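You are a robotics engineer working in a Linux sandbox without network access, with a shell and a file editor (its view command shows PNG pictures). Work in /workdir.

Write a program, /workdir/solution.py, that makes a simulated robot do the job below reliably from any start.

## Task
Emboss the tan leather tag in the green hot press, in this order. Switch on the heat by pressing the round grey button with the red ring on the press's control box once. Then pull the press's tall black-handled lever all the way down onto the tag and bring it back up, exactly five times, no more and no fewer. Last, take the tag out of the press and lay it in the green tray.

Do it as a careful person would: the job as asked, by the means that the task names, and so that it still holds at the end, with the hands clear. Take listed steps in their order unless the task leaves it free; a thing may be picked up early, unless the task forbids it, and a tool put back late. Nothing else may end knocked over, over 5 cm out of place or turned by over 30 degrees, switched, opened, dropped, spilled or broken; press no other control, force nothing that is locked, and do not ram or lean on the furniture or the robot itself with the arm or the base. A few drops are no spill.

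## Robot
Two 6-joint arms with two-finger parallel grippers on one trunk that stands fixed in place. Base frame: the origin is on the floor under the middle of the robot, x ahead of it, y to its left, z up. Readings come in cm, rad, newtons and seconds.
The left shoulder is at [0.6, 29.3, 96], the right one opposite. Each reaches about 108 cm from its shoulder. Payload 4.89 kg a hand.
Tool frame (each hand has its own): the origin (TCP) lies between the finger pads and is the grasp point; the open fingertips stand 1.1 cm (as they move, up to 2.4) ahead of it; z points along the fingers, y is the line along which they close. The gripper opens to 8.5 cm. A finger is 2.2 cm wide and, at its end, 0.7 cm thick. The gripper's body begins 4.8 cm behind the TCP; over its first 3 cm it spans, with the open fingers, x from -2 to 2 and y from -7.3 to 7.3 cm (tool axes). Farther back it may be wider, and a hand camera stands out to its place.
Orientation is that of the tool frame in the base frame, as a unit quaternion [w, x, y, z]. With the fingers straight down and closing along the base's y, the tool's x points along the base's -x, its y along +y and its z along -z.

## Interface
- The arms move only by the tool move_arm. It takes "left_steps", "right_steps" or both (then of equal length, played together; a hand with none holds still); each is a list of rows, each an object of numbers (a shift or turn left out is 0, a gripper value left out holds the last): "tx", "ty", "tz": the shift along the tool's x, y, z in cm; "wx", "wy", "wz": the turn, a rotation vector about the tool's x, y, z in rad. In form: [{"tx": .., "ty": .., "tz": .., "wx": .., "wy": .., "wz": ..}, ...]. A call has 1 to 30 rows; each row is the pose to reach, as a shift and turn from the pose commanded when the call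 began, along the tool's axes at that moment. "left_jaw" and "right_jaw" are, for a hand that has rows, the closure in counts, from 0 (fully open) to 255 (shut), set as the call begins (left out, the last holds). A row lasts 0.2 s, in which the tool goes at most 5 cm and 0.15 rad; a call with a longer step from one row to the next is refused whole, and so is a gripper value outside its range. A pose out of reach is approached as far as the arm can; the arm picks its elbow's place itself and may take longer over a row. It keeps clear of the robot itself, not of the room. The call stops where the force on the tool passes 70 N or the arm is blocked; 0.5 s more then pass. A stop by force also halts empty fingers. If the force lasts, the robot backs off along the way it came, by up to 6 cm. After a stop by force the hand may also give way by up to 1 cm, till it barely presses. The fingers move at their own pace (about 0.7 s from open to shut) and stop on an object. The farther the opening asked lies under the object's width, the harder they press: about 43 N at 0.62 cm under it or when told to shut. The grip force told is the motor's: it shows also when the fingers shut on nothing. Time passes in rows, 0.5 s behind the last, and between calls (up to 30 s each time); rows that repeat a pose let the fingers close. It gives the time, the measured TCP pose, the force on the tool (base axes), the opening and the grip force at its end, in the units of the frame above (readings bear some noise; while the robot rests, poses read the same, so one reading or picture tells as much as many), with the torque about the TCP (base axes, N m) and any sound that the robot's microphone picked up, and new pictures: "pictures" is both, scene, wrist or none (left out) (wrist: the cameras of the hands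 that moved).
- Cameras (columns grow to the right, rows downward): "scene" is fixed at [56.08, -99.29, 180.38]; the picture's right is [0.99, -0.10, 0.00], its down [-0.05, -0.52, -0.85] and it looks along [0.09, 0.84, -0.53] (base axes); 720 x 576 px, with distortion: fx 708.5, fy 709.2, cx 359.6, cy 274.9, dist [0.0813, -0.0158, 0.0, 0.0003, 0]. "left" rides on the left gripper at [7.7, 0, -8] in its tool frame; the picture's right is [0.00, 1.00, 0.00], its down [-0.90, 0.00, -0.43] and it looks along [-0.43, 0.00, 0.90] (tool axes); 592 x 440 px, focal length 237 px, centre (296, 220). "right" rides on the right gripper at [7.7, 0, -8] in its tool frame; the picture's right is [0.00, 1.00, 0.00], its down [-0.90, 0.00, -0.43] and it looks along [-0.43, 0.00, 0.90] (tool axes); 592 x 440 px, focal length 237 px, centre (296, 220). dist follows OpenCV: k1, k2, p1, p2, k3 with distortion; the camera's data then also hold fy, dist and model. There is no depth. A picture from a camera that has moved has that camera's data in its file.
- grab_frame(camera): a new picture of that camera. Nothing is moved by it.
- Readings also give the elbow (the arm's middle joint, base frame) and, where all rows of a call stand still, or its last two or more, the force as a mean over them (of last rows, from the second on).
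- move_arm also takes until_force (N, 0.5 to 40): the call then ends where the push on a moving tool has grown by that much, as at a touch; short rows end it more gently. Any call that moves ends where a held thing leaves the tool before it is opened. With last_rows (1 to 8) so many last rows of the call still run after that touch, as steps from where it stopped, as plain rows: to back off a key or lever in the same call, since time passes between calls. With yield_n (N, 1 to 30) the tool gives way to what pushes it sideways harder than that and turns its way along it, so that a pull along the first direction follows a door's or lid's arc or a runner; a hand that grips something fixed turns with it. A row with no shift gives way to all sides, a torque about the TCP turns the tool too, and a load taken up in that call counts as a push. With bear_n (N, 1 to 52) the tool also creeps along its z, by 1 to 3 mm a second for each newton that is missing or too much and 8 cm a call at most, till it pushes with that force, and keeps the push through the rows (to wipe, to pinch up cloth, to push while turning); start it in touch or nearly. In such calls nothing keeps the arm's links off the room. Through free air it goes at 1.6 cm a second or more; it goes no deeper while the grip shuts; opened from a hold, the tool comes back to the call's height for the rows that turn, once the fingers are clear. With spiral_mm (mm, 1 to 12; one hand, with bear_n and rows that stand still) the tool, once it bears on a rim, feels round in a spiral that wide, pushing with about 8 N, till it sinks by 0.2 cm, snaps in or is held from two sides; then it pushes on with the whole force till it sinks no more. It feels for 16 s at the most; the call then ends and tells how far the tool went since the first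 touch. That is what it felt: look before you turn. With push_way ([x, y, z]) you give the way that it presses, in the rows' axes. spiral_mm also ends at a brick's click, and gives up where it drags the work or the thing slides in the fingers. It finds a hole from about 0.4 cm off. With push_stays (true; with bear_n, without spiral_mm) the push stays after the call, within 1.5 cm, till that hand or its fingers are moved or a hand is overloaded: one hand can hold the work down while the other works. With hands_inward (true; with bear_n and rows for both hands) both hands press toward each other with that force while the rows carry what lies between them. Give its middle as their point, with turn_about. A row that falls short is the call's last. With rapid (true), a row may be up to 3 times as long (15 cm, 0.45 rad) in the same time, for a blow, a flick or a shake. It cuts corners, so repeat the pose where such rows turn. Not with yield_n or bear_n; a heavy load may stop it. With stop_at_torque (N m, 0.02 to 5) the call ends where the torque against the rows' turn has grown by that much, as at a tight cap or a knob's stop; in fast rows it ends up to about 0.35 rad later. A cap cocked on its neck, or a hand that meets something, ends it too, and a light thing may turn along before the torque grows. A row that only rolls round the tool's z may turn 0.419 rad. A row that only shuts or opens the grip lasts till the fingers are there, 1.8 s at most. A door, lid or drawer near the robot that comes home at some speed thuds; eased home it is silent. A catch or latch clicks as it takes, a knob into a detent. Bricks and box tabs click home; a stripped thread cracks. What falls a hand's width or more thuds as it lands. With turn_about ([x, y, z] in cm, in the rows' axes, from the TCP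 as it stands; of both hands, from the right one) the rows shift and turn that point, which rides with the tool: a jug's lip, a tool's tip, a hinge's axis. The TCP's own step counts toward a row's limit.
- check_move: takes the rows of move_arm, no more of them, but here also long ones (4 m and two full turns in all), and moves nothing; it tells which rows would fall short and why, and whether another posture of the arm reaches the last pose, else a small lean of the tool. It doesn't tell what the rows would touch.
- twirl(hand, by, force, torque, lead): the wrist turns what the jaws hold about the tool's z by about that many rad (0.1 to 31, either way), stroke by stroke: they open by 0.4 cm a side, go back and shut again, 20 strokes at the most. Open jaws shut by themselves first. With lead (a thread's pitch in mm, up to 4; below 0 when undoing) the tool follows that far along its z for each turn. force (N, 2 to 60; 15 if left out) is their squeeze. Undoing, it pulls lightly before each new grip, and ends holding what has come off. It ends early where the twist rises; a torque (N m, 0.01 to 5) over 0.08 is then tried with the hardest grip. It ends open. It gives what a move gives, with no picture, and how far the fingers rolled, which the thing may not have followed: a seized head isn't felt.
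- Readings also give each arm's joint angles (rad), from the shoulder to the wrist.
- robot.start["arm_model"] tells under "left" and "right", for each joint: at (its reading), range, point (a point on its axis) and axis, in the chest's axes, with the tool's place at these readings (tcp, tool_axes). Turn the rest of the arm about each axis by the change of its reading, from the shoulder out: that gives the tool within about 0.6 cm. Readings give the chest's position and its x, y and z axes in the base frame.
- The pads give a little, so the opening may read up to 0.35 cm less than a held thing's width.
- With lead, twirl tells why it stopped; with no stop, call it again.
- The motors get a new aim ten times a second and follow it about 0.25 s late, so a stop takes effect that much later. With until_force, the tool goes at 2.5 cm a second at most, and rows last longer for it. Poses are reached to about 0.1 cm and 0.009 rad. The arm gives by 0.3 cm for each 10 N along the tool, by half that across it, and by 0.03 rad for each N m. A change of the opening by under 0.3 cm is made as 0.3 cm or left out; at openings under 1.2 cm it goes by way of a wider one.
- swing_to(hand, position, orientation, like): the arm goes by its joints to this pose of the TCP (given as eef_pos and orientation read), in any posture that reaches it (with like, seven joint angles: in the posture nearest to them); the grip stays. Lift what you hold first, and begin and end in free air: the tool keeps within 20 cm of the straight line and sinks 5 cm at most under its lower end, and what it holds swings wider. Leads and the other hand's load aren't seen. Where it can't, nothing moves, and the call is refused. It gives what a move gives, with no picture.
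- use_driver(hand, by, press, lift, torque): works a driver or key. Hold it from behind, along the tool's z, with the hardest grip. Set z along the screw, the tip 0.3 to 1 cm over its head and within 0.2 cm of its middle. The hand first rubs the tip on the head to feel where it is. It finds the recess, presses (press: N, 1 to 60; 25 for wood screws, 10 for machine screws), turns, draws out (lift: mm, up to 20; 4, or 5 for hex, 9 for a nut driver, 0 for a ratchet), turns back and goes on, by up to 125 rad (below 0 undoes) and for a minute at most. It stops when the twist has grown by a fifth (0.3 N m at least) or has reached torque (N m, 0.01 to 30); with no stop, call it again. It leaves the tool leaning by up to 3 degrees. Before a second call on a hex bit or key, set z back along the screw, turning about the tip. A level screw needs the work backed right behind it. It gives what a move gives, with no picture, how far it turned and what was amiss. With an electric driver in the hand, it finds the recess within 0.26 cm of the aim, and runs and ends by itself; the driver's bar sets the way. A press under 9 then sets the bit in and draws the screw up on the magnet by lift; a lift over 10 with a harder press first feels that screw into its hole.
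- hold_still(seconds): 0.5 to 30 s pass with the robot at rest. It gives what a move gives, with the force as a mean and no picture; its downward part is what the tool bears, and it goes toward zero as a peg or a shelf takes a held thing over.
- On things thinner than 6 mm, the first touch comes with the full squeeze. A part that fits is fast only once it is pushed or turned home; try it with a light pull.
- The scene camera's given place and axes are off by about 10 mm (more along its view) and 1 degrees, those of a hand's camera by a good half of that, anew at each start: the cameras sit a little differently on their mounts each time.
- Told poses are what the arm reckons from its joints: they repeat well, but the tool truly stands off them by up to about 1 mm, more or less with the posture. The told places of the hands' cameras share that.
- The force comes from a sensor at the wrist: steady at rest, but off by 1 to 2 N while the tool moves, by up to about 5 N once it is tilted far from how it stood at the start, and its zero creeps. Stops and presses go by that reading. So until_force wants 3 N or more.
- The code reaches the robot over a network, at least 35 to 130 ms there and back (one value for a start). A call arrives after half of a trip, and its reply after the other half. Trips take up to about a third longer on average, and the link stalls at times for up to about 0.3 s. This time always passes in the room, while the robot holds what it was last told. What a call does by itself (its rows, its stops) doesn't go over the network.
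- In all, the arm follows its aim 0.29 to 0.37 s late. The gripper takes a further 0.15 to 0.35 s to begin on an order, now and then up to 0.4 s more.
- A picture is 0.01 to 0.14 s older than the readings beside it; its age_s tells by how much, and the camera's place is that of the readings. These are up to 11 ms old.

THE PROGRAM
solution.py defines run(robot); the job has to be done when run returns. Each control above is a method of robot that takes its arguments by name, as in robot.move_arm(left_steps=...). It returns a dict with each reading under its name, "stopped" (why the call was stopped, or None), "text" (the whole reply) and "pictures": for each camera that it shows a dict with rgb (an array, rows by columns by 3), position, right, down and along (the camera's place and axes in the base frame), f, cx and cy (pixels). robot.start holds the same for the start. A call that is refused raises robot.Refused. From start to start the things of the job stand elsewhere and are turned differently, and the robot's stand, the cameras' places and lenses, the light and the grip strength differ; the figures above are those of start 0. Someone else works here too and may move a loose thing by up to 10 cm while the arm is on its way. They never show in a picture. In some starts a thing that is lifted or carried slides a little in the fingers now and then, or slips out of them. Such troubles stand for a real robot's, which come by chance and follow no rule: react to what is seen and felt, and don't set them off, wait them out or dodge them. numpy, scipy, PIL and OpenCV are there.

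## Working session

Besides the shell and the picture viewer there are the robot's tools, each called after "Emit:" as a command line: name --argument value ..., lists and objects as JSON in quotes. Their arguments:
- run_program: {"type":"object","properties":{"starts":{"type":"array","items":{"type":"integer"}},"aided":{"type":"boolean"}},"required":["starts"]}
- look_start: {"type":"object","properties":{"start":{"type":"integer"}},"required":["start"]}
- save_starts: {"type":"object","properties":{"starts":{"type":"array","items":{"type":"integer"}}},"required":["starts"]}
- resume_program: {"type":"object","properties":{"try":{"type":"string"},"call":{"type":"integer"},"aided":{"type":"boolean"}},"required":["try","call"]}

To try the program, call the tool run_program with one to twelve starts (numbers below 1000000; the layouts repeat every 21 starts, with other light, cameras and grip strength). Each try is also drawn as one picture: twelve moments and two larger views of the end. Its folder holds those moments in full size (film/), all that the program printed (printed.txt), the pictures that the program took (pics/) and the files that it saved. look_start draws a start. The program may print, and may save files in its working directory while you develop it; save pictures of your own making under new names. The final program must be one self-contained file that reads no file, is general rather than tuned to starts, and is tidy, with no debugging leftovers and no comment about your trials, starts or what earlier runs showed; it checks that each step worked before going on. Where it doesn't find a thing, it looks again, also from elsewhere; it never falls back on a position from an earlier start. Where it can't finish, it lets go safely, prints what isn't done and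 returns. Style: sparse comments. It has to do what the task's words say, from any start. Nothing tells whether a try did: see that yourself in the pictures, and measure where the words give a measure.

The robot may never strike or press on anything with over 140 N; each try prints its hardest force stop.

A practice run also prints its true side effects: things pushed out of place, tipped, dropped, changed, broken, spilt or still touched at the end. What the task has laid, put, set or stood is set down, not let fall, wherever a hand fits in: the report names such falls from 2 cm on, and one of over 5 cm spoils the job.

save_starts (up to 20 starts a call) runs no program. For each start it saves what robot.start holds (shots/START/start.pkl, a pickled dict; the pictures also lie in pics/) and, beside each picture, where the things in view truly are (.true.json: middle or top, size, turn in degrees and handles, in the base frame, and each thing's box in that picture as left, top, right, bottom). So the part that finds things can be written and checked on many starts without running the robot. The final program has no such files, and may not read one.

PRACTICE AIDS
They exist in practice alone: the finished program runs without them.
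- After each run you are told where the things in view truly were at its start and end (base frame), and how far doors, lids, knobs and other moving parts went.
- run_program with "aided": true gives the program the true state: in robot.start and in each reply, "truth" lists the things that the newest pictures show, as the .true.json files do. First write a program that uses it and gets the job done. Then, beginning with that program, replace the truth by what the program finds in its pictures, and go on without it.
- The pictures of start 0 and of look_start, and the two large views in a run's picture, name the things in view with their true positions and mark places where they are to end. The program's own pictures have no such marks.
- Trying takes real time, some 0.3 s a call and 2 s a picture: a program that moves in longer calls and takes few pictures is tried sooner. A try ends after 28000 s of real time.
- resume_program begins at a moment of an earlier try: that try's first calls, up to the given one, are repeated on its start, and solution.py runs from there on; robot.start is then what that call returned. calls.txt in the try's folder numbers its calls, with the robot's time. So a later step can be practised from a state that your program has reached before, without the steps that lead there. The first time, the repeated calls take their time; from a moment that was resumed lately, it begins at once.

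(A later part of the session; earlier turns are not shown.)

```bash
cd /workdir && cat dev/build.sh && wc -l dev/parts/*.py && cat dev/parts/a_head.py dev/parts/b_vision.py
```

```text
#!/bin/bash
# usage: build.sh [final]
cd /workdir
cat dev/parts/a_head.py dev/parts/b_vision.py dev/parts/c_arm.py dev/parts/d_job.py > dev/sol.py
if [ "$1" = final ]; then grep -v '#DBG' dev/sol.py > solution.py
else cat >> dev/sol.py <<'F'


def dbg(*a):
    with open('log.txt', 'a') as f:
        print(*[np.round(x, 2) if isinstance(x, (np.ndarray, float, np.floating)) else x for x in a], file=f)
np.set_printoptions(suppress=True, linewidth=200)
F
cp dev/sol.py solution.py; fi
python -m pyflakes solution.py 2>/dev/null; python -c "import ast;ast.parse(open('solution.py').read())"; wc -l solution.py
  125 dev/parts/a_head.py
  209 dev/parts/b_vision.py
  124 dev/parts/c_arm.py
  551 dev/parts/d_job.py
 1009 total
"""Emboss the leather tag in the hot press, then lay it in the green tray. Lengths in cm."""
import functools
import itertools

import cv2
import numpy as np
from numpy.linalg import inv, norm
from scipy.ndimage import map_coordinates
from scipy.optimize import least_squares, minimize
from scipy.spatial.transform import Rotation

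# The press's frame: origin on the middle of the red pad, x toward the column, z up.
PAD_HALF, BASE_TOP, TABLE = 6.5, -0.4, -3.6
BUTTON = np.array([0.9, -14.5, 0.9])
LAMP = np.array([1.0, -18.0, 0.95])
PIVOT = np.array([4.0, 5.0, 26.4])
RING = (1.09, -14.5, 0.95, 1.54)
LABEL = (-3.36, -2.77, 2.77, 24.05, 27.85)
DISPLAY = (1.04, -23.45, -16.52, 4.55, 7.1)
PRESS_PARTS = np.array([                        # x, y and z ranges
    [-6.5, 6.5, -6.5, 6.5, -1.0, 0.0],          # pad
    [-8.0, 21.5, -10.5, 10.5, -3.6, -0.4],      # base
    [-7.2, -5.6, 8.6, 10.2, -1.0, 0.2],         # bolts
    [-7.2, -5.6, -10.2, -8.6, -1.0, 0.2],
    [-1.1, 1.1, -1.7, 1.7, 6.9, 8.0],           # die
    [-3.5, 3.5, -4.25, 4.25, 7.7, 12.4],        # heated block
    [-1.5, 1.5, -1.5, 1.5, 12.0, 22.0],         # ram
    [-3.3, 12.0, -3.6, 6.6, 21.5, 33.0],        # head
    [3.0, 12.0, 3.5, 6.5, 31.0, 55.0],          # raised lever
    [12.0, 20.0, -3.7, 3.7, -0.4, 30.5],        # column
    [1.1, 19.0, -28.5, -11.0, -3.6, 8.9],       # control box
    [-1.7, 1.0, -26.5, -22.5, -0.8, 3.2],       # dial
])
SOLIDS = np.vstack([PRESS_PARTS, [-40.0, 60.0, -80.0, 80.0, -10.0, TABLE]])
DIE_SIZE, HANDLE_WIDTH = (2.0, 3.2), 2.65
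TAG_SIZE, TAG_THICK = (7.6, 4.4), 0.3
TRAY_SIZE, TRAY_INSIDE, TRAY_FLOOR, TRAY_RIM = (18.0, 18.0), (16.4, 16.4), -3.15, -1.1
TRAY_PARTS = np.array([[*x, *y, TABLE, TRAY_RIM] for wall in ((-9.0, -8.2), (8.2, 9.0))
                       for x, y in ((wall, (-9.0, 9.0)), ((-9.0, 9.0), wall))]
                      + [[-9.0, 9.0, -9.0, 9.0, TABLE, TRAY_FLOOR]])

STROKES = 5
FULLY_OPEN, PINCH_WIDTH, CAGE_WIDTH, DRAG_WIDTH = 8.5, 5.6, 3.85, 1.5
TRAVEL_HEIGHT = 0.9                             # of the fingertips over the pad
UP = np.array([0.0, 0.0, 1.0])


class Trouble(Exception):
    """A step could not be done."""


# ---------------------------------------------------------------- geometry

def unit(v):
    return np.asarray(v, float) / norm(v)


def turn(vector):
    return cv2.Rodrigues(np.asarray(vector, float))[0]


def turn_vector(rotation):
    return Rotation.from_matrix(rotation).as_rotvec()


def heading(degrees):
    return np.array([np.cos(np.radians(degrees)), np.sin(np.radians(degrees)), 0.0])


def pose(position, rotation=np.eye(3)):
    result = np.eye(4)
    result[:3, :3], result[:3, 3] = rotation, position
    return result


def level_pose(position, yaw):
    return pose(position, turn(UP * np.radians(yaw)))


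def apply(frame, points):
    return np.asarray(points, float) @ frame[:3, :3].T + frame[:3, 3]


def shifted(frame, shift):
    return pose(frame[:3, 3] + shift, frame[:3, :3])


def axes(z, x):
    z = unit(z)
    x = unit(x - z * (x @ z))
    return np.column_stack([x, np.cross(z, x), z])


def aim(azimuth, pitch, roll=0.0):
    """Fingers toward the azimuth and pitched down; without roll the camera is on top."""
    c, s = np.cos(np.radians(pitch)), np.sin(np.radians(pitch))
    ahead = heading(azimuth)
    return axes(c * ahead - s * UP, s * ahead + c * UP) @ turn(UP * np.radians(roll))


def line(start, end, step=4.0, step_turn=0.12):
    shift, twist = end[:3, 3] - start[:3, 3], turn_vector(start[:3, :3].T @ end[:3, :3])
    count = int(np.ceil(max(1, norm(shift) / step, norm(twist) / step_turn)))
    return [pose(start[:3, 3] + shift * k, start[:3, :3] @ turn(twist * k))
            for k in np.arange(1, count + 1) / count]


def grid(xs, ys, zs):
    return np.array(list(itertools.product(xs, ys, zs)), float)


def box_distance(points, boxes):
    gaps = np.maximum(boxes[None, :, 0::2] - points[:, None], points[:, None] - boxes[None, :, 1::2])
    return norm(np.maximum(gaps, 0), axis=2) + np.minimum(gaps.max(2), 0)


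def hidden(eye, points):
    """Which points lie behind the upright parts of the press."""
    rays = points - eye + 1e-9
    result = np.zeros(points.shape[:-1], bool)
    for box in PRESS_PARTS[5:]:
        a, b = (box[0::2] - eye) / rays, (box[1::2] - eye) / rays
        enter, leave = np.minimum(a, b).max(-1), np.maximum(a, b).min(-1)
        result |= (enter < leave) & (enter > 0) & (enter < 0.98)
    return result


# ------------------------------------------------------------------ vision

def ramp(values, zero, one):
    return np.clip((values - zero) / (one - zero), 0, 1)


def sample(image, pixels):
    return map_coordinates(image, [pixels[..., 1], pixels[..., 0]], order=1, mode='constant')


class View:
    """A hand camera's picture. `mount` is the shift and turn of the camera off its told place."""

    def __init__(self, picture, mount):
        self.mount = mount
        self.told = pose(picture['position'],
                         np.column_stack([picture[k] for k in ('right', 'down', 'along')]))
        self.focal = picture['f']
        self.centre = np.array([picture['cx'], picture['cy']]) - 0.5
        self.rgb = cv2.GaussianBlur(picture['rgb'].astype(np.float32), (0, 0), 0.7)
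        hue, self.saturation, self.value = cv2.split(cv2.cvtColor(self.rgb, cv2.COLOR_RGB2HSV))
        self.hue = (hue + 60) % 360 - 60

    def eye(self):
        return self.told @ pose(self.mount[:3], turn(self.mount[3:]))

    def eye_in(self, frame):
        return apply(inv(frame), self.eye()[:3, 3])

    def pixels(self, frame, points):
        seen = apply(inv(self.eye()) @ frame, points)
        return self.centre + self.focal * seen[..., :2] / np.maximum(seen[..., 2:], 1e-3)

    def colour(self, low, high, saturation):
        return (ramp(self.hue, low - 2, low + 2) * ramp(self.hue, high + 2, high - 2)
                * ramp(self.saturation, saturation - 0.05, saturation + 0.05)
                * ramp(self.value, 30, 42))

    def evidence(self, *colour):
        """1 on the colour, -1 off it, and 0 on what is as dark as the fingers."""
        mask = self.colour(*colour)
        return mask - (1 - mask) * ramp(self.value, 42, 58)


def spot_press(views):
    """Rough pose of the press: a red pad on a teal base, with a yellow label above it."""
    span = np.linspace(-5.5, 5.5, 6)
    base = np.vstack([grid(span, [-8.5, 8.5], [BASE_TOP]), grid([8.5], span, [BASE_TOP]),
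                      grid([-7.6], span, [-1.0])])
    parts = [(grid(span, span, [0]), (-10, 32, 0.42)), (base, (140, 195, 0.2)),
             (grid([LABEL[0]], [-2, 0, 2], [24.6, 26, 27.3]), (38, 65, 0.5))]
    masks = [[cv2.GaussianBlur(v.colour(*colour), (0, 0), 2.5) for _, colour in parts] for v in views]

    def scores(guesses):
        c, s = np.cos(np.radians(guesses[:, 3:])), np.sin(np.radians(guesses[:, 3:]))
        result = np.zeros((len(views), len(parts), len(guesses)))
        for k, (points, _) in enumerate(parts):
            x, y, z = points.T
            world = np.stack([c * x - s * y, s * x + c * y, 0 * c + z], -1) + guesses[:, None, :3]
            for i, view in enumerate(views):
                result[i, k] = sample(masks[i][k], view.pixels(np.eye(4), world)).mean(1)
        return np.sqrt(result[:, 0] * result[:, 1]).mean(0) + 0.5 * result[:, 2].mean(0)

    guesses = []
    for view in views:
        _, _, stats, middles = cv2.connectedComponentsWithStats(np.uint8(view.colour(-10, 22, 0.42) > 0.5))
        eye = view.eye()
        for blob in 1 + np.argsort(-stats[1:, 4])[:6]:
            ray = eye[:3, :3] @ np.append((middles[blob] - view.centre) / view.focal, 1)
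            guesses += [np.append(eye[:3, 3] + ray * reach, yaw)
                        for reach in np.arange(25, 130, 3) for yaw in range(-60, 61, 15)]
    if not guesses:
        return None
    guesses, dice = np.array(guesses), np.random.default_rng(0)
    for spread in (3, 2, 1.5, 1, 0.6, 0.3):
        best = guesses[np.argsort(-scores(guesses))[:12]]
        guesses = np.vstack([best, best.repeat(50, 0) + dice.normal(0, spread, (600, 4)) * [1, 1, 1, 4]])
    result = scores(guesses)
    return guesses[result.argmax()] if result.max() > 0.35 else None


def press_outlines(eye):
    """Points on the press's coloured outlines: position, outward way, tangent, colour weights."""
    marks = []

    def square(middle, a, b, weights, skirt=0.0):
        for out, along in ((a, b), (-a, b), (b, a), (-b, a)):
            drop = skirt * UP * ((eye - middle - out) @ out > 0)
            marks.extend((middle + out + along * k - drop, unit(out), unit(along), weights)
                         for k in np.linspace(-0.76, 0.76, 9))

    x_way, y_way = np.eye(3)[:2]
    square(np.zeros(3), PAD_HALF * x_way, PAD_HALF * y_way, (1, -1, 0), skirt=0.3)
    for (x, y0, y1, z0, z1), weights in ((LABEL, (1, 0, -1)), (DISPLAY, (-1, 0, 0))):
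        square(np.array([x, (y0 + y1) / 2, (z0 + z1) / 2]), (y1 - y0) / 2 * y_way, (z1 - z0) / 2 * UP, weights)
    for angle in np.arange(20) * np.pi / 10:
        out = np.cos(angle) * y_way + np.sin(angle) * UP
        marks.append((RING[:3] + RING[3] * out, out, np.cross(x_way, out), (1, -1, 0)))
    return [np.array(column, float) for column in zip(*marks)]


def find_outlines(view, frame, reach):
    """Model points, the edge pixels found within `reach` of them, and the edges' normals."""
    eye = view.eye_in(frame)
    points, outward, tangent, weights = press_outlines(eye)
    pixels = view.pixels(frame, points)
    normals = (view.pixels(frame, points + 0.05 * tangent) - pixels)[:, ::-1] * [1, -1]
    normals /= norm(normals, axis=1, keepdims=True) + 1e-9
    facing = ((view.pixels(frame, points + 0.05 * outward) - pixels) * normals).sum(1)
    normals *= np.sign(facing)[:, None]
    window = 1.5 + reach * view.focal / norm(points - eye, axis=1)[:, None]
    offsets = np.arange(-window.max() - 1, window.max() + 1, 0.25)
    probes = pixels[:, None] + offsets[:, None] * normals[:, None]
    inside = ((probes > 1) & (probes < np.array(view.hue.shape[::-1]) - 2)).all(2)
    profile = sum(sample(view.rgb[..., k], probes) * weights[:, k:k + 1] for k in range(3))
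    fall, offsets = profile[:, :-8] - profile[:, 8:], offsets[4:-4]
    fall *= inside[:, :-8] & inside[:, 8:] & (np.abs(offsets) < window)
    peak, strength = offsets[fall.argmax(1)][:, None], fall.max(1, keepdims=True)
    crest = np.maximum(fall - 0.6 * strength, 0) * (np.abs(offsets - peak) < 3) + 1e-9
    found = pixels + normals * (crest @ offsets / crest.sum(1))[:, None]
    good = ((strength > 12) & (np.abs(peak) < window - 0.3))[:, 0] & (np.abs(facing) > 0.075)
    good &= ~hidden(eye, points)
    return points[good], found[good], normals[good]


def fit_press(views, guess, mounts):
    """Fits the press's pose and the cameras' `mounts` (in place) to the outlines in all views."""
    spread = np.tile([0.7, 0.7, 1.2, 0.012, 0.012, 0.012], len(mounts))
    values = np.append(guess, mounts)

    def misfit(values, outlines, softness):
        mounts[:] = values[4:].reshape(mounts.shape)
        frame = level_pose(values[:3], values[3])
        errors = np.concatenate([((view.pixels(frame, points) - found) * normals).sum(1)
                                 for view, (points, found, normals) in zip(views, outlines)])
        tamed = np.sign(errors) * np.sqrt(np.log1p((errors / softness) ** 2))
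        return np.append(tamed, values[4:] / spread)

    for reach in (3.5, 2.5, 1.5, 0.8, 0.4, 0.2, 0.1):
        outlines = [find_outlines(view, level_pose(values[:3], values[3]), reach) for view in views]
        arguments = outlines, 0.5 + 2 * reach
        values = least_squares(misfit, values, args=arguments, x_scale='jac', max_nfev=15).x
        errors = misfit(values, *arguments)[:-mounts.size]
    agreeing = (np.abs(errors) < 1).sum() / len(views)
    return values[:4], agreeing


def pad_hue(views, frame):
    points = grid(np.linspace(-5.5, 5.5, 12), np.linspace(-5.5, 5.5, 12), [0])
    hues = np.concatenate([sample(view.hue, view.pixels(frame, points)) for view in views])
    return np.percentile(hues[(hues > 0) & (hues < 30)], 40)


def match_rectangle(view, frame, image, middle, reach, cell, size):
    """Best place of a level rectangle near `middle` on an evidence image.

    Returns its pose, the share of it that was seen, and how much speaks against it.
    """
    span = np.arange(-reach, reach + cell / 2, cell)
    points = (middle + grid(span, span, [0])).reshape(len(span), len(span), 3)
    evidence = sample(image, view.pixels(frame, points))
    evidence[hidden(view.eye_in(frame), points)] = 0

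    def cover(offsets, yaw, grow=0.0):
        inward = np.array(size) / 2 + grow - np.abs(offsets @ turn(UP * np.radians(yaw)))[..., :2]
        return ramp(inward, -2 * cell, 2 * cell).prod(-1)

    half = int(norm(size) / 2 / cell) + 2
    steps = np.arange(-half, half + 1) * cell
    patch = grid(steps, steps, [0]).reshape(len(steps), len(steps), 3)
    trials = []
    for yaw in range(0, 180, 10):
        sums = cv2.filter2D(evidence, -1, cover(patch, yaw), borderType=cv2.BORDER_CONSTANT)
        trials.append((sums.max(), *points.reshape(-1, 3)[sums.argmax(), :2], yaw))
    start = np.array(max(trials)[1:])
    near = norm(points[..., :2] - start[:2], axis=2) < norm(size) / 2 + 3
    points, evidence = points[near], evidence[near]
    simplex = start + np.vstack([np.zeros(3), np.diag([cell, cell, 4])])
    x, y, yaw = minimize(lambda v: -evidence @ cover(points - [v[0], v[1], 0], v[2]), start, method='Nelder-Mead',
                         options={'initial_simplex': simplex, 'xatol': 0.01, 'fatol': 0.01}).x
    offsets = points - [x, y, 0]
    inner, border = cover(offsets, yaw, -0.3), cover(offsets, yaw, 2.0) - cover(offsets, yaw, 1.0)
    yes, no = np.maximum(evidence, 0), np.maximum(-evidence, 0)
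    against = no @ inner / inner.sum() + yes @ border / border.sum()
    return level_pose([x, y, middle[2]], yaw), yes @ inner / inner.sum(), against


def fit_leaning(views, frame, images, middle):
    """Full pose of the tag from several views, however it leans, and its mean misfit."""
    points = grid(np.linspace(-4.8, 4.8, 25), np.linspace(-3.2, 3.2, 17), [0])
    inward = (np.array(TAG_SIZE) / 2 - np.abs(points[:, :2])).min(1)

    def misfit(values, blurred, softness):
        tag = frame @ pose(values[:3], turn(values[3:]))
        wanted = 2 * ramp(inward, -softness, softness) - 1
        return np.concatenate([sample(image, view.pixels(tag, points)) - wanted
                               for view, image in zip(views, blurred)])

    guesses = [np.append(middle, turn_vector(turn(lean) @ turn(UP * np.radians(yaw))))
               for yaw in (0, 45, 90, 135) for lean in [0 * UP] + [0.6 * heading(a) for a in (0, 90, 180, 270)]]
    for blur, softness in ((7, 0.9), (2, 0.25)):
        blurred = [cv2.GaussianBlur(image, (0, 0), blur) for image in images]
        fits = sorted((least_squares(misfit, guess, args=(blurred, softness), x_scale=[1, 1, 1, 0.3, 0.3, 0.3],
                                     max_nfev=25) for guess in guesses), key=lambda fit: fit.cost)
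        guesses = [fit.x for fit in fits[:4]]
    tag = pose(guesses[0][:3], turn(guesses[0][3:]))
    return tag if tag[2, 2] > 0 else tag @ np.diag([1, -1, -1, 1]), np.abs(fits[0].fun).mean()
```

```bash
cd /workdir && cat dev/parts/c_arm.py
```

```text
# -------------------------------------------------------------------- arms

def fingertip(width):
    """Lower front edge of the fingers in the tool's frame; it moves ahead as they close."""
    return np.array([-1.1, 0.0, 0.94 * np.sqrt(5.715 ** 2 - (width / 2 - 0.49) ** 2) - 2.946])


@functools.lru_cache(None)
def hand_balls(width):
    """The hand with its camera as balls (x, y, z, radius), safety margins included."""
    tip, half = fingertip(width)[2], width / 2
    balls = [(0, 0, z, 4.5) for z in np.arange(-11.5, -28.1, -2.75)]
    balls += [(-5.5, y, z, 0.4) for y in (-2.1, 0, 2.1) for z in (-8.3, -9.2, -10.1, -12)]
    for side in (-1, 1):
        balls.append((8.4, side * 0.9, -9.9, 2.6))
        for x in (-1, 1):
            balls += [(0.75 * x, side * (half + 0.35), tip - 0.35, 0.5),
                      (0.6 * x, side * (half + 0.6), tip - 2.0, 0.8),
                      (1.5 * x, side * 6.7, -2.0 - 2 * tip, 0.9), (1.5 * x, side * 6.2, -9.0, 0.9)]
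            for k in np.linspace(0, 1, 5):
                balls += [(1.5 * x, side * ((half + 1.2) * (1 - k) + 6.6 * k), (tip - 4.2) * (1 - k) - 7 * k, 0.9),
                          (1.5 * x, side * ((half + 1.0) * (1 - k) + 1.5 * k), (tip - 4.2) * (1 - k) - 8 * k, 0.9)]
    return np.array(balls)


class Arm:
    """One arm and its camera. Poses are those of the tool in `frame`."""

    POSTURE = (0.1, 0.3, 1.6, 0.2, -1.6, 0.0)       # elbow up, wrist bent down

    def __init__(self, robot, side, frame, mount):
        self.robot, self.side, self.frame, self.mount = robot, side, frame, mount
        self.reply = robot.start
        model = {key: np.array(value) for key, value in robot.start['arm_model'][side].items()
                 if key in ('at', 'range', 'point', 'axis', 'tcp', 'tool_axes')}
        chest = pose(robot.start['chest position'], np.transpose(robot.start['chest axes']))
        self.turning = norm(model['axis'], axis=1) > 0.5
        self.zero, self.limits = model['at'][self.turning], model['range'][self.turning]
        self.joint_points = apply(chest, model['point'][self.turning])
        self.joint_axes = np.array([unit(chest[:3, :3] @ axis) for axis in model['axis'][self.turning]])
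        self.tool = chest @ pose(model['tcp'], axes(model['tool_axes'][2], model['tool_axes'][0]))

    def reading(self, name):
        return np.array(self.reply[f'{self.side}_{name}'])

    def pose(self):
        rotation = Rotation.from_quat(np.roll(self.reading('orientation'), -1)).as_matrix()
        return inv(self.frame) @ pose(self.reading('eef_pos'), rotation)

    def force(self):
        return self.reading('contact_force') @ self.frame[:3, :3]

    def grips(self, width):
        return abs(self.reading('gripper_width') - width) < 0.35 and self.reading('finger_force') > 4

    def look(self):
        return View(self.robot.grab_frame(camera=self.side)['pictures'][self.side], self.mount)

    def solve(self, target):
        """Joint angles and joint places for a pose, or None where it is awkward to reach."""
        goal, angles = self.frame @ target, np.array(self.POSTURE)
        for _ in range(40):
            chain, points, directions = np.eye(4), [], []
            for point, axis, angle in zip(self.joint_points, self.joint_axes, angles - self.zero):
                points.append(apply(chain, point))
                directions.append(chain[:3, :3] @ axis)
                rotation = turn(axis * angle)
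                chain = chain @ pose(point - rotation @ point, rotation)
            tool = chain @ self.tool
            error = np.append(goal[:3, 3] - tool[:3, 3], 30 * turn_vector(goal[:3, :3] @ tool[:3, :3].T))
            if norm(error) < 0.05:
                inside = (np.abs(angles - self.limits.mean(1)) < np.ptp(self.limits, axis=1) / 2 - 0.1).all()
                bent = angles[2] > 0.35 and 0.25 < -angles[4] < np.pi - 0.25
                return (angles, apply(inv(self.frame), points)) if inside and bent else None
            jacobian = np.hstack([np.cross(directions, tool[:3, 3] - points), 30 * np.array(directions)]).T
            step = jacobian.T @ np.linalg.solve(jacobian @ jacobian.T + 0.5 * np.eye(6), error)
            angles = angles + step * min(1, 0.4 / np.abs(step).max())
        return None

    def swing(self, target):
        solution = self.solve(target)
        like = np.zeros(len(self.turning))
        like[self.turning] = solution[0] if solution else self.POSTURE
        goal = self.frame @ target
        self.reply = self.robot.swing_to(
            hand=self.side, position=goal[:3, 3].tolist(), like=like.tolist(),
            orientation=np.roll(Rotation.from_matrix(goal[:3, :3]).as_quat(), 1).tolist())

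    def play(self, poses, width=None, start=None, **options):
        """Runs through the poses and tells why it was stopped, if it was.

        Under load the arm gives way, so `start` must then be the pose last commanded.
        """
        start = self.pose() if start is None else start
        if width is not None:
            options[f'{self.side}_jaw'] = int(round(255 * (1 - width / FULLY_OPEN)))
        for first in range(0, len(poses), 30):
            steps = [inv(start) @ target for target in poses[first:first + 30]]
            options[f'{self.side}_steps'] = [
                dict(zip(('tx', 'ty', 'tz', 'wx', 'wy', 'wz'),
                         np.append(step[:3, 3], turn_vector(step[:3, :3])).tolist())) for step in steps]
            self.reply = self.robot.move_arm(**options)
            if self.reply['stopped']:
                break
            start = start @ steps[-1]
        return self.reply['stopped']

    def go(self, *waypoints, step=4.0, **options):
        poses = [self.pose()]
        for waypoint in waypoints:
            poses += line(poses[-1], waypoint, step)
        stopped = self.play(poses[1:], **options)
        if stopped or norm(self.pose()[:3, 3] - poses[-1][:3, 3]) > 1.0:
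            raise Trouble(f'the {self.side} arm did not arrive ({stopped or "out of reach"})')

    def feel(self, shift, force=4.0, step=0.12):
        """Creeps along `shift` and tells whether it touched something."""
        here = self.pose()
        return bool(self.play(line(here, shifted(here, shift), step), until_force=force))

    def set_width(self, width, start=None):
        self.play([self.pose() if start is None else start] * 5, width, start)
```

```bash
cd /workdir && cat dev/parts/d_job.py
```

```text
# --------------------------------------------------------------- the job

LOOKOUT = {'left': pose([-30, 28, 32], aim(-30, 20)), 'right': pose([-30, -22, 32], aim(20, 15))}
CLOSE_VIEWS = {
    'left': [pose([-22, 12, 15], aim(-25, 5)), pose([-13, 13, 11], aim(-48, 25, -35)),
             pose([-16, 2, 9], aim(-8, 28, 35)), pose([-10.5, 3, 3.8], aim(-18, 27))],
    'right': [pose([-22, -6, 14], aim(0, 3)), pose([-15, -15, 13], aim(35, 28, 35)),
              pose([-14, -14, 11], aim(0, 33, -35)), pose([-11, -14.5, 5], aim(0, 30))]}
TABLE_VIEWS = [pose([-28, 25, 19], aim(-5, 33)), pose([-22, 8, 12], aim(-10, 38)),
               pose([-18, 36, 14], aim(-15, 38)), pose([-4, 26, 12], aim(-35, 40))]
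LEFT_WATCH = pose([-14, 14, 8], aim(-40, 27))
TURN_FOLLOWED = 0.77        # share of the fingertips' turn that a dragged tag follows
NEAREST_DRAG = -17.0        # keeps a dragged tag off the table's front edge
RIGHT_REST = pose([-30, -30, 25], aim(20, 20))


class Touch:
    """The fingertips on a point of a level surface, and the poses on the way there."""

    def __init__(self, point, azimuth, pitch, width):
        self.point, self.azimuth, self.pitch, self.width = point, azimuth, pitch, width
        rotation = aim(azimuth, pitch)
        self.down = pose(point - rotation @ fingertip(width), rotation)
        self.above = shifted(self.down, (TRAVEL_HEIGHT - point[2]) * UP)
        self.behind = shifted(self.above, UP - 6 * heading(azimuth))


def on_lever(angle):
    """The right hand round the lever's handle, `angle` degrees down from its rest."""
    lean = np.radians(angle - 13)
    along = np.array([-np.sin(lean), 0, np.cos(lean)])
    return pose(PIVOT + 22 * along, axes(aim(50 + angle / 6, -20)[:, 2], along))


def corners(frame, size):
    return apply(frame, grid([-size[0] / 2, size[0] / 2], [-size[1] / 2, size[1] / 2], [0]))


def area(frame, size):
    return apply(frame, grid(*(np.linspace(-side / 2, side / 2, 15) for side in size), [0]))


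def margin(points, frame, size):
    """How far the points lie inside a level rectangle, at the least."""
    return (np.array(size) / 2 - np.abs(apply(inv(frame), points)[..., :2])).min()


def under_die(tag, least=0.1):
    return margin(corners(np.eye(4), DIE_SIZE), tag, TAG_SIZE) > least


def yaw_of(frame):
    return np.degrees(np.arctan2(frame[1, 0], frame[0, 0]))


def half_turn(degrees):
    return (degrees + 90) % 180 - 90


class Job:
    def __init__(self, robot):
        self.robot = robot
        self.frame, self.mounts = np.eye(4), np.zeros((2, 6))
        self.left = Arm(robot, 'left', self.frame, self.mounts[0])
        self.right = Arm(robot, 'right', self.frame, self.mounts[1])
        self.pad_hues, self.tray, self.strokes = {}, None, 0

    # Finding things

    def survey(self):
        """Finds the press and calibrates both hand cameras on it."""
        arms = self.left, self.right
        for azimuth in (None, 0, 30, -30):
            self.frame[:], self.mounts[:] = np.eye(4), 0
            if azimuth is None:
                views = [View(self.robot.start['pictures'][arm.side], arm.mount) for arm in arms]
            else:
                for arm, y in zip(arms, (25, -25)):
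                    arm.swing(pose([45, y, 130], aim(azimuth, 30)))
                views = [arm.look() for arm in arms]
            place = spot_press(views)
            if place is None:
                continue
            self.frame[:] = level_pose(place[:3], place[3])
            for arm in arms:
                arm.swing(LOOKOUT[arm.side])
                views.append(arm.look())
            place = spot_press(views)
            if place is None:
                continue
            place, agreeing = fit_press(views, place, self.mounts)
            if agreeing > 45:
                break
        else:
            raise Trouble('the press was not found')

        self.frame[:] = level_pose(place[:3], place[3])
        close = {}
        for arm in (self.right, self.left):
            close[arm] = []
            for target in CLOSE_VIEWS[arm.side]:
                arm.go(target)
                close[arm].append(arm.look())
            if arm is self.right:
                arm.go(RIGHT_REST)
        place, agreeing = fit_press(views + close[self.left] + close[self.right], place, self.mounts)
        if agreeing < 45:
            raise Trouble('the press does not look as expected')
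        self.frame[:] = level_pose(place[:3], place[3])
        self.pad_hues = {arm: pad_hue(close[arm], self.frame) for arm in arms}
        dbg('press', place, agreeing, self.mounts[:, :3].ravel())  #DBG

    def surface(self, points):
        """Height of the highest thing on the table under these points."""
        height = TABLE
        for frame, boxes in ((np.eye(4), PRESS_PARTS[:4]), (self.tray, TRAY_PARTS)):
            if frame is not None:
                flat = np.atleast_2d(apply(inv(frame), points))[:, None, :2]
                over = ((flat > boxes[:, 0:4:2]) & (flat < boxes[:, 1:4:2])).all(2).any(0)
                height = boxes[over, 5].max(initial=height)
        return height

    def lies_free(self, tag, spare):
        """Whether nothing within `spare` of a flat tag stands higher than what it lies on."""
        return self.surface(area(tag, np.add(TAG_SIZE, 2 * spare))) < tag[2, 3] - TAG_THICK + 0.1

    def see_tray(self, view):
        green = view.evidence(95, 140, 0.28) * (1 - view.colour(5, 45, 0.3))
        tray, seen, against = match_rectangle(view, self.frame, green, np.array([0, 12, TRAY_RIM - 0.3]),
                                              45, 0.5, TRAY_SIZE)
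        dbg('  tray', tray[:2, 3], yaw_of(tray) % 90, seen, against)  #DBG
        found = seen > 0.3 and against < 0.4 * seen
        if found:
            self.tray = level_pose([*tray[:2, 3], 0], yaw_of(tray))
        return found

    def tan(self, view, arm):
        return view.evidence(self.pad_hues[arm] + 5.5, self.pad_hues[arm] + 24, 0.4)

    def see_tag(self, arm):
        """The tag's top, taken to lie flat, and whether it looks so. None if it is not seen."""
        view = arm.look()
        if arm is self.left:
            self.see_tray(view)
        tan, eye = self.tan(view, arm), view.eye_in(self.frame)
        ray = match_rectangle(view, self.frame, tan, np.array([0, 14, -1.5]), 36, 0.4, TAG_SIZE)[0][:3, 3] - eye
        for level in (0, BASE_TOP, TRAY_FLOOR, TABLE):
            middle = eye + ray * (level + TAG_THICK - eye[2]) / ray[2]
            if self.surface(middle) >= level:
                break
        tag, seen, against = match_rectangle(view, self.frame, tan, middle, 8, 0.1, TAG_SIZE)
        dbg('tag', tag[:3, 3], half_turn(yaw_of(tag)), seen, against)  #DBG
        if seen < 0.3 or against > 0.75:
            return None, False
        return tag, seen > 0.6 and against < 0.15 and self.lies_free(tag, 0.8 * (level < BASE_TOP))

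    def inspect_tag(self, middle):
        """Looks at a tag that may be leaning on something from several sides."""
        views = []
        for aside in (-4, 0.5, 5):
            for azimuth, back in itertools.product((-15, -40, 10), (0, 4)):
                point = middle + aside * heading(azimuth + 90) - back * heading(azimuth)
                hand = shifted(Touch(point, azimuth, 35, FULLY_OPEN).behind, UP)
                if self.clearance([hand], FULLY_OPEN) > 0.3 and self.left.solve(hand) is not None:
                    self.travel(hand, FULLY_OPEN)
                    views.append(self.left.look())
                    self.see_tray(views[-1])
                    break
        if len(views) < 2:
            return None
        tag, misfit = fit_leaning(views, self.frame, [self.tan(view, self.left) for view in views],
                                  np.append(middle[:2], max(middle[2], -2.0)))
        dbg('inspect', tag[:3, 3], half_turn(yaw_of(tag)), tag[:3, 2], misfit)  #DBG
        if misfit > 0.45:
            return None
        top = self.surface(tag[:3, 3]) + TAG_THICK
        if np.abs(corners(tag, TAG_SIZE)[:, 2] - top).max() < 0.3:
            return level_pose([*tag[:2, 3], top], yaw_of(tag))
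        return tag

    def find_tag(self):
        for target in (None, *TABLE_VIEWS, *CLOSE_VIEWS['left'][::-1], 'other hand'):
            if isinstance(target, np.ndarray):
                self.travel(target, FULLY_OPEN)
            tag, flat = self.see_tag(self.right if isinstance(target, str) else self.left)
            if tag is not None and not flat:
                tag = self.inspect_tag(tag[:3, 3])
            if tag is not None:
                return tag
        raise Trouble('the tag was not found')

    def find_tray(self):
        for target in TABLE_VIEWS:
            self.travel(target, FULLY_OPEN)
            if self.see_tray(self.left.look()):
                return
        if not self.see_tray(self.right.look()):
            raise Trouble('the green tray was not found')

    # Planning for the left hand

    def clearance(self, hands, width, floor=0.0):
        """Least room round the hand at these poses. The fingertips may rest on the height `floor`."""
        balls = np.tile(hand_balls(width), (len(hands), 1))
        points = np.vstack([apply(hand, hand_balls(width)[:, :3]) for hand in hands])
        tips = balls[:, 2:3] > fingertip(width)[2] - 2.5
        room = 1.0
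        for frame, boxes in ((np.eye(4), SOLIDS), (self.tray, TRAY_PARTS)):
            if frame is not None:
                gaps = box_distance(apply(inv(frame), points), boxes) - balls[:, 3:]
                room = gaps.min(where=~(tips & (boxes[:, 5] < floor + 0.05)), initial=room)
        return room

    def room(self, *touches):
        hands = [hand for touch in touches for hand in (touch.down, touch.above)] + [touches[0].behind]
        return self.clearance(hands, touches[0].width, min(touch.point[2] for touch in touches))

    def reaches(self, *touches):
        for hand in (hand for touch in touches for hand in (touch.down, touch.behind)):
            solution = self.left.solve(hand)
            if solution is None or box_distance(solution[1][3:5], SOLIDS).min() < 7.5:
                return False
        return True

    def best(self, options):
        """The cheapest and roomiest of the (cost, touches) options that the arm can do."""
        options.sort(key=lambda option: option[0])
        winner = np.inf, None
        for cost, touches in options:
            if cost - 1.0 > winner[0]:
                break
            room = self.room(*touches)
            if room > 0 and cost - room < winner[0] and self.reaches(*touches):
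                winner = cost - room, touches
        return winner

    def plan_drag(self, tag, goal):
        """Fingertip touches that slide the tag to `goal` and turn it as far as there is room."""
        middle, options = tag[:3, 3], []
        twist = half_turn(yaw_of(goal) - yaw_of(tag))
        twists = twist * np.array([1.0, 0.7, 0.35, 0.0] if abs(twist) > 10 else [1.0])
        pitches = (27, 21, 45) if goal[2, 3] > BASE_TOP else (45, 33, 60)
        points = apply(tag, grid(np.linspace(-2.7, 2.7, 7), np.linspace(-1.4, 1.4, 5), [0]))
        for point, azimuth in itertools.product(points, range(-80, 31, 10)):
            if margin(corners(level_pose(point, azimuth), (0, DRAG_WIDTH + 1.4)), tag, TAG_SIZE) < 0.3:
                continue
            for part, pitch in itertools.product(twists, pitches):
                end = apply(level_pose(goal[:3, 3], part), (point - middle) * [1, 1, 0])
                touches = [Touch(point + k * (end - point), azimuth + k * part / TURN_FOLLOWED, pitch, DRAG_WIDTH)
                           for k in (0, 0.5, 1)]
                cost = (0.3 * norm(point - middle) + 1.5 * (point[2] - goal[2, 3]) + abs(twist - part) / 30
                        + abs(touches[1].azimuth + 25) / 150 + 0.3 * (pitch != pitches[0]))
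                options.append((cost, touches))
        return self.best(options)[1]

    def plan_lay(self, grip, back, in_tray):
        """Where to let go. If the tray's rim is in the way, the tips stop just over its floor."""
        options = []
        for azimuth in range(-70, 21, 10):
            spots = [(abs(azimuth + 20) / 50, np.zeros(3))]
            if in_tray:
                spots = []
                for ahead, lift in itertools.product((1.5, 0, -1.5, -3), (0, 0.5, 1.0, 1.5)):
                    spot = self.tray[:3, 3] + ahead * heading(azimuth) + (TRAY_FLOOR + lift) * UP
                    spare = margin(corners(level_pose(spot, azimuth), TAG_SIZE), self.tray, TRAY_INSIDE)
                    if spare > 1.0:
                        spots.append((2 * lift + 0.1 * abs(ahead) + 0.3 * max(0, 3.5 - spare), spot))
            options += [(cost + steeper / 20 + abs(azimuth - grip.azimuth) / 200,
                         [Touch(spot - back * heading(azimuth), azimuth, grip.pitch + steeper, PINCH_WIDTH)])
                        for cost, spot in spots for steeper in (0, 4, 8)]
        return self.best(options)

    def plan_carry(self, tag, in_tray):
        """A grip on the tag's long edges, and the place to lay it down with that grip."""
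        foot, plans = tag[:3, 3] - TAG_THICK * UP, []
        azimuths = [(yaw_of(tag) + extra) % 360 - 180 for extra in (0, 180)]
        for pitch in (35, 31, 27, 45, 60, 75):
            cost, grip = self.best([(0.2 * back, [Touch(foot - back * heading(azimuth), azimuth, pitch, PINCH_WIDTH)])
                                    for azimuth in azimuths for back in (0.8, 1.6, 2.4)])
            if grip is not None:
                more, lay = self.plan_lay(grip[0], norm(grip[0].point - foot), in_tray)
                if lay is not None:
                    plans.append((cost + more, grip + lay))
        return min(plans, key=lambda plan: plan[0], default=(0, None))[1]

    def plan_making_room(self, tag, in_tray):
        """A drag to a near place where the tag lies flat and from which it can be carried."""
        outline = area(tag, TAG_SIZE)
        leaning = tag[2, 2] < 0.97
        level = self.surface(outline[outline[:, 2].argmin()] if leaning else tag[:3, 3])
        yaws = (yaw_of(tag), -20, -45, 0)
        for distance, way, yaw in itertools.product((0, 2, 3.5, 5, 7, 10), range(-180, 180, 30), yaws):
            if (distance == 0 and way != 0) or (leaning and (yaw != yaws[0] or distance < 3
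                                                             or heading(way) @ unit(tag[:2, 2] @ np.eye(2, 3)) < 0.4)):
                continue
            start = level_pose([*tag[:2, 3], level + TAG_THICK], yaw_of(tag))
            goal = level_pose(start[:3, 3] + distance * heading(way), yaw)
            if (goal[0, 3] < min(NEAREST_DRAG, tag[0, 3]) or self.surface(goal[:3, 3]) != level
                    or not self.lies_free(goal, 1.0)
                    or not (leaning or all(self.lies_free(step, -0.3) for step in line(start, goal, 1.0)))):
                continue
            if leaning or self.plan_carry(goal, in_tray) is not None:
                touches = self.plan_drag(tag, goal)
                if touches is not None:
                    return touches
        return None

    def plan_next(self, tag, in_tray):
        """The next thing to do with the tag: a method, and the touches that it needs."""
        middle, flat = tag[:3, 3], tag[2, 2] > 0.9999
        yaw = half_turn(yaw_of(tag) + 22) - 22
        on_pad = tag[2, 2] > 0.97 and middle[2] > BASE_TOP and self.surface(area(tag, (6.6, 3.4))) >= 0
        if flat and (in_tray or not on_pad):
            touches = self.plan_carry(tag, in_tray)
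            if touches is not None:
                return self.carry, touches
        touches = None
        if on_pad:
            touches = self.plan_drag(tag, level_pose(TAG_THICK * UP, np.clip(yaw, -30, -15)))
        touches = touches or self.plan_making_room(tag, in_tray)
        if touches is None:
            raise Trouble('the tag lies where the hand cannot get at it')
        return self.drag, touches

    # Handling the tag

    def travel(self, target, width, step=4.0, holding=False):
        """Takes the left hand to `target` by the shortest clear way."""
        here = self.left.pose()
        height = max(here[2, 3], target[2, 3])
        detours = [pose([x, y, height], end[:3, :3])
                   for x, y, end in itertools.product((-11, -17), (2, 12, 22), (here, target))]
        detours.sort(key=lambda via: norm(via[:3, 3] - here[:3, 3]) + norm(via[:3, 3] - target[:3, 3]))
        least = min(0, self.clearance([here], width), self.clearance([target], width)) - 0.05
        for waypoints in [[target]] + [[via, target] for via in detours]:
            hands = [hand for a, b in zip([here] + waypoints, waypoints) for hand in line(a, b, 1.0)]
            if self.clearance(hands, width) > least:
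                return self.left.go(*waypoints, step=step, width=None if holding else width)
        raise Trouble('there is no clear way for the left hand')

    def touch_down(self, touch, until_felt=True):
        hover = shifted(touch.down, 0.7 * UP)
        if touch.above[2, 3] - hover[2, 3] > 0.5 and self.left.feel(hover[:3, 3] - touch.above[:3, 3], step=0.35):
            return
        drop = self.left.pose()[2, 3] - touch.down[2, 3]
        if not until_felt:
            self.left.feel(-drop * UP)
        elif not self.left.feel((self.surface(touch.point) - touch.point[2] - drop - 0.8) * UP):
            raise Trouble('nothing was felt under the fingers')
        dbg('touch', self.left.pose()[:3, 3] - touch.down[:3, 3], touch.point, touch.azimuth, touch.pitch)  #DBG

    def drag(self, touches, *_):
        first, last = touches[0], touches[-1]
        self.left.go(first.above, step=0.5, until_force=12)
        self.touch_down(first)
        sunk = (self.left.pose()[2, 3] - first.down[2, 3]) * UP
        count = int(max(3, norm(last.point - first.point) / 0.35, abs(last.azimuth - first.azimuth) / 2.5))
        poses = [Touch(first.point + k * (last.point - first.point),
                       first.azimuth + k * (last.azimuth - first.azimuth), first.pitch, first.width).down
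                 for k in np.linspace(0, 1, min(count, 27))]
        poses = [shifted(hand, sunk) for hand in poses[:1] + poses + poses[-1:] * 2]
        self.left.play(poses, bear_n=6, push_way=(-UP @ first.down[:3, :3]).tolist())
        self.left.go(last.above, last.behind, step=1.5)

    def carry(self, touches, tag, in_tray):
        grip, lay = touches
        self.left.go(grip.above, step=0.5, until_force=12)
        self.touch_down(grip)
        self.left.go(shifted(self.left.pose(), 0.1 * UP))
        self.left.set_width(TAG_SIZE[1] - 0.5)
        dbg('grip', self.left.reading('gripper_width'), self.left.reading('finger_force'))  #DBG
        if not self.left.grips(TAG_SIZE[1]):
            raise Trouble('the fingers missed the tag')
        self.left.go(grip.above, step=0.5)
        for _ in range(4):
            self.travel(lay.above, PINCH_WIDTH, step=2.5, holding=True)
            if not self.left.grips(TAG_SIZE[1]):
                raise Trouble('the tag slipped from the fingers')
            planned = self.tray
            if not in_tray:
                break
            if not self.see_tray(self.left.look()):
                self.travel(lay.behind, PINCH_WIDTH, step=2.5, holding=True)
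                self.see_tray(self.left.look()) or self.see_tray(self.right.look())
            elif norm(self.tray[:3, 3] - planned[:3, 3]) < 1.5 and self.room(lay) > -0.3:
                break
            touches = self.plan_lay(grip, norm((grip.point - tag[:3, 3])[:2]), in_tray)[1]
            if touches is None:
                raise Trouble('the tray is out of reach')
            lay = touches[0]
        else:
            raise Trouble('the tray was not seen under the hand')
        self.touch_down(lay, until_felt=lay.point[2] < self.surface(lay.point) + 0.1)
        self.left.play([shifted(self.left.pose(), 0.1 * UP)] * 5, PINCH_WIDTH + 0.4)
        self.left.go(lay.above, lay.behind, step=1.5)

    def free_left_hand(self):
        """Sets down whatever the hand holds, opens it and lifts it clear."""
        arm = self.left
        width = min(float(arm.reading('gripper_width')), FULLY_OPEN)
        if arm.grips(TAG_SIZE[1]):
            arm.feel((TABLE - 0.5 - apply(arm.pose(), fingertip(width))[2]) * UP)
        if arm.reading('finger_force') > 4:
            arm.set_width(min(width + 1.2, FULLY_OPEN))
        here = arm.pose()
        lifted = shifted(here, max(0, TRAVEL_HEIGHT - apply(here, fingertip(width))[2]) * UP)
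        back = -5 * unit(here[:3, 2] * [1, 1, 0])
        arm.play(line(here, lifted, 1.0) + line(lifted, shifted(lifted, back + UP), 1.0), until_force=15)

    def bring_tag(self, in_tray):
        """Works on the tag until it lies flat in the tray, or else squarely under the die."""
        for _ in range(12):
            tag = self.find_tag()
            if in_tray:
                if (tag[2, 2] > 0.9999 and tag[2, 3] < TRAY_RIM
                        and margin(corners(tag, TAG_SIZE), self.tray, TRAY_INSIDE) > -0.5):
                    return
            elif under_die(tag) and abs(half_turn(yaw_of(tag) + 24)) < 32:
                return
            try:
                action, touches = self.plan_next(tag, in_tray)
                self.travel(touches[0].behind, touches[0].width)
                again, flat = self.see_tag(self.left)
                if again is None or norm((again - tag)[:2, 3]) > (1.0 if flat else 2.5):
                    continue
                if flat and (norm((again - tag)[:2, 3]) > 0.3 or abs(half_turn(yaw_of(again) - yaw_of(tag))) > 3):
                    tag = again
                    action, touches = self.plan_next(tag, in_tray)
                    self.travel(touches[0].behind, touches[0].width)
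                action(touches, tag, in_tray)
            except Trouble as trouble:
                print(f'Trying again: {trouble}.')
                self.free_left_hand()
        raise Trouble('the tag did not end up where it should')

    def tag_is_set(self):
        tag, flat = self.see_tag(self.left)
        return flat and under_die(tag, -0.4)

    # The steps

    def centre_tag(self):
        self.bring_tag(in_tray=False)
        self.travel(LEFT_WATCH, FULLY_OPEN)

    def lamp_lit(self):
        view = self.right.look()
        lamp = sample(view.rgb[..., 1], view.pixels(self.frame, LAMP + grid([0], [-0.15, 0.15], [-0.15, 0.15])))
        panel = sample(view.rgb[..., 1], view.pixels(self.frame, LAMP + grid([0], [-1.5, 0], [1.5, 2.0])))
        dbg('lamp', lamp.mean(), panel.mean())  #DBG
        return lamp.mean() > 0.85 * panel.mean()

    def switch_on(self):
        rotation = aim(0, 30)
        ready = pose(BUTTON - rotation @ [1.1, 0, 2.4] - [1.0, 0, 0], rotation)
        self.right.go(CLOSE_VIEWS['right'][-1], width=0)
        for force in (10, 14, 18):
            if self.lamp_lit():
                break
            self.right.go(shifted(ready, [-2, 0, 1]), ready, step=2)
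            self.right.feel(np.array([1.8, 0, 0]), force)
            dbg('button', self.right.pose()[:3, 3] - ready[:3, 3], self.right.force(), self.right.reply.get('heard'))  #DBG
            self.right.go(ready, CLOSE_VIEWS['right'][-1], step=2)
        else:
            if not self.lamp_lit():
                raise Trouble('the heat lamp stays dark')

    def check_handle(self):
        self.right.set_width(HANDLE_WIDTH - 0.3)
        found = self.right.grips(HANDLE_WIDTH)
        dbg('handle', self.right.reading('gripper_width'), self.right.reading('finger_force'), self.right.force())  #DBG
        self.right.set_width(CAGE_WIDTH)
        if not found:
            raise Trouble("the lever's handle is not between the fingers")

    def stroke(self):
        """Pulls the lever down until the die bears on the tag, dwells, and guides it back up."""
        arm, angle = self.right, 82.0

        def push():
            lean = np.radians(angle - 13)
            return arm.force() @ [np.cos(lean), 0, np.sin(lean)]

        stopped = arm.play([on_lever(a) for a in np.linspace(0, angle, 21)] + [on_lever(angle)] * 2)
        if stopped:
            x, _, z = arm.pose()[:3, 3] - PIVOT
            angle = 13 + np.degrees(np.arctan2(-x, z))
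        free, bearing = push(), False
        while not stopped and not bearing and angle < 95:
            step = 2.0 if angle < 86 and push() - free < 4 else 0.5
            stopped = arm.play([on_lever(angle + step)] * 2, start=on_lever(angle))
            angle += step
            bearing = push() - free > 16
            dbg('  lever', angle, push(), arm.reply.get('heard'))  #DBG
        if bearing:
            self.robot.hold_still(seconds=2)
            self.strokes += 1
        stopped = arm.play([on_lever(a) for a in np.linspace(angle, 8, 20)[1:]]
                           + [on_lever(a) for a in (5, 3, 1.5, 0.5, -0.5, -0.5)],
                           start=None if stopped else on_lever(angle)) or stopped
        dbg('stroke', angle, free, arm.pose()[:3, 3] - on_lever(-0.5)[:3, 3], arm.force())  #DBG
        if stopped or not bearing:
            raise Trouble(f'the lever did not make a full stroke ({stopped or "no pressure felt"})')

    def emboss(self):
        top = on_lever(0)
        near = shifted(top, -8 * top[:3, 2])
        far = shifted(top, -18 * top[:3, 2] - [3, 0, 0])
        self.right.go(LOOKOUT['right'], width=FULLY_OPEN)
        while self.strokes < STROKES:
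            if not self.tag_is_set():
                self.centre_tag()
            self.right.go(far, near)
            try:
                self.right.go(top, step=0.5, until_force=10)
                self.check_handle()
                self.stroke()
                while self.strokes < STROKES and self.tag_is_set():
                    self.stroke()
                self.check_handle()
            finally:
                self.right.set_width(FULLY_OPEN)
                here = self.right.pose()
                self.right.go(shifted(here, -8 * here[:3, 2]), far, RIGHT_REST)

    def deliver_tag(self):
        self.find_tray()
        self.travel(CLOSE_VIEWS['left'][-1], FULLY_OPEN)
        self.bring_tag(in_tray=True)
        self.travel(TABLE_VIEWS[0], FULLY_OPEN)


def run(robot):
    job = Job(robot)
    steps = [(job.survey, 'find the press'),
             (job.centre_tag, 'slide the tag under the die'),
             (job.switch_on, 'switch on the heat'),
             (job.emboss, f'make {STROKES} strokes with the lever'),
             (job.deliver_tag, 'lay the tag in the green tray')]
    for number, (step, _) in enumerate(steps):
        try:
            step()
        except (Trouble, robot.Refused) as trouble:
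            if job.left.reading('finger_force') > 4:
                job.free_left_hand()
            print(f'Stopped after {job.strokes} strokes: {trouble}. Not done: '
                  + '; '.join(name for _, name in steps[number:]) + '.')
            return
    print(f'Done: heat on, {job.strokes} strokes made, tag in the green tray.')
```

```bash
cd /workdir && bash dev/build.sh && cat dev/lg.sh && ls runs | tail
```

```text
1015 solution.py
for d in "$@"; do echo "== $d"; awk '/^  lever/{next} /^stroke/{printf "S%s ",$2;s=1;next} /^handle/{s=0;printf "H%s\n",$2;next} {if(!s)print}' $d/log.txt | grep -v '^lamp'; done
006_start38
006_start4
006_start7
006_start8
006_start9
007_start0
008_start1
008_start2
008_start3
008_start4
```

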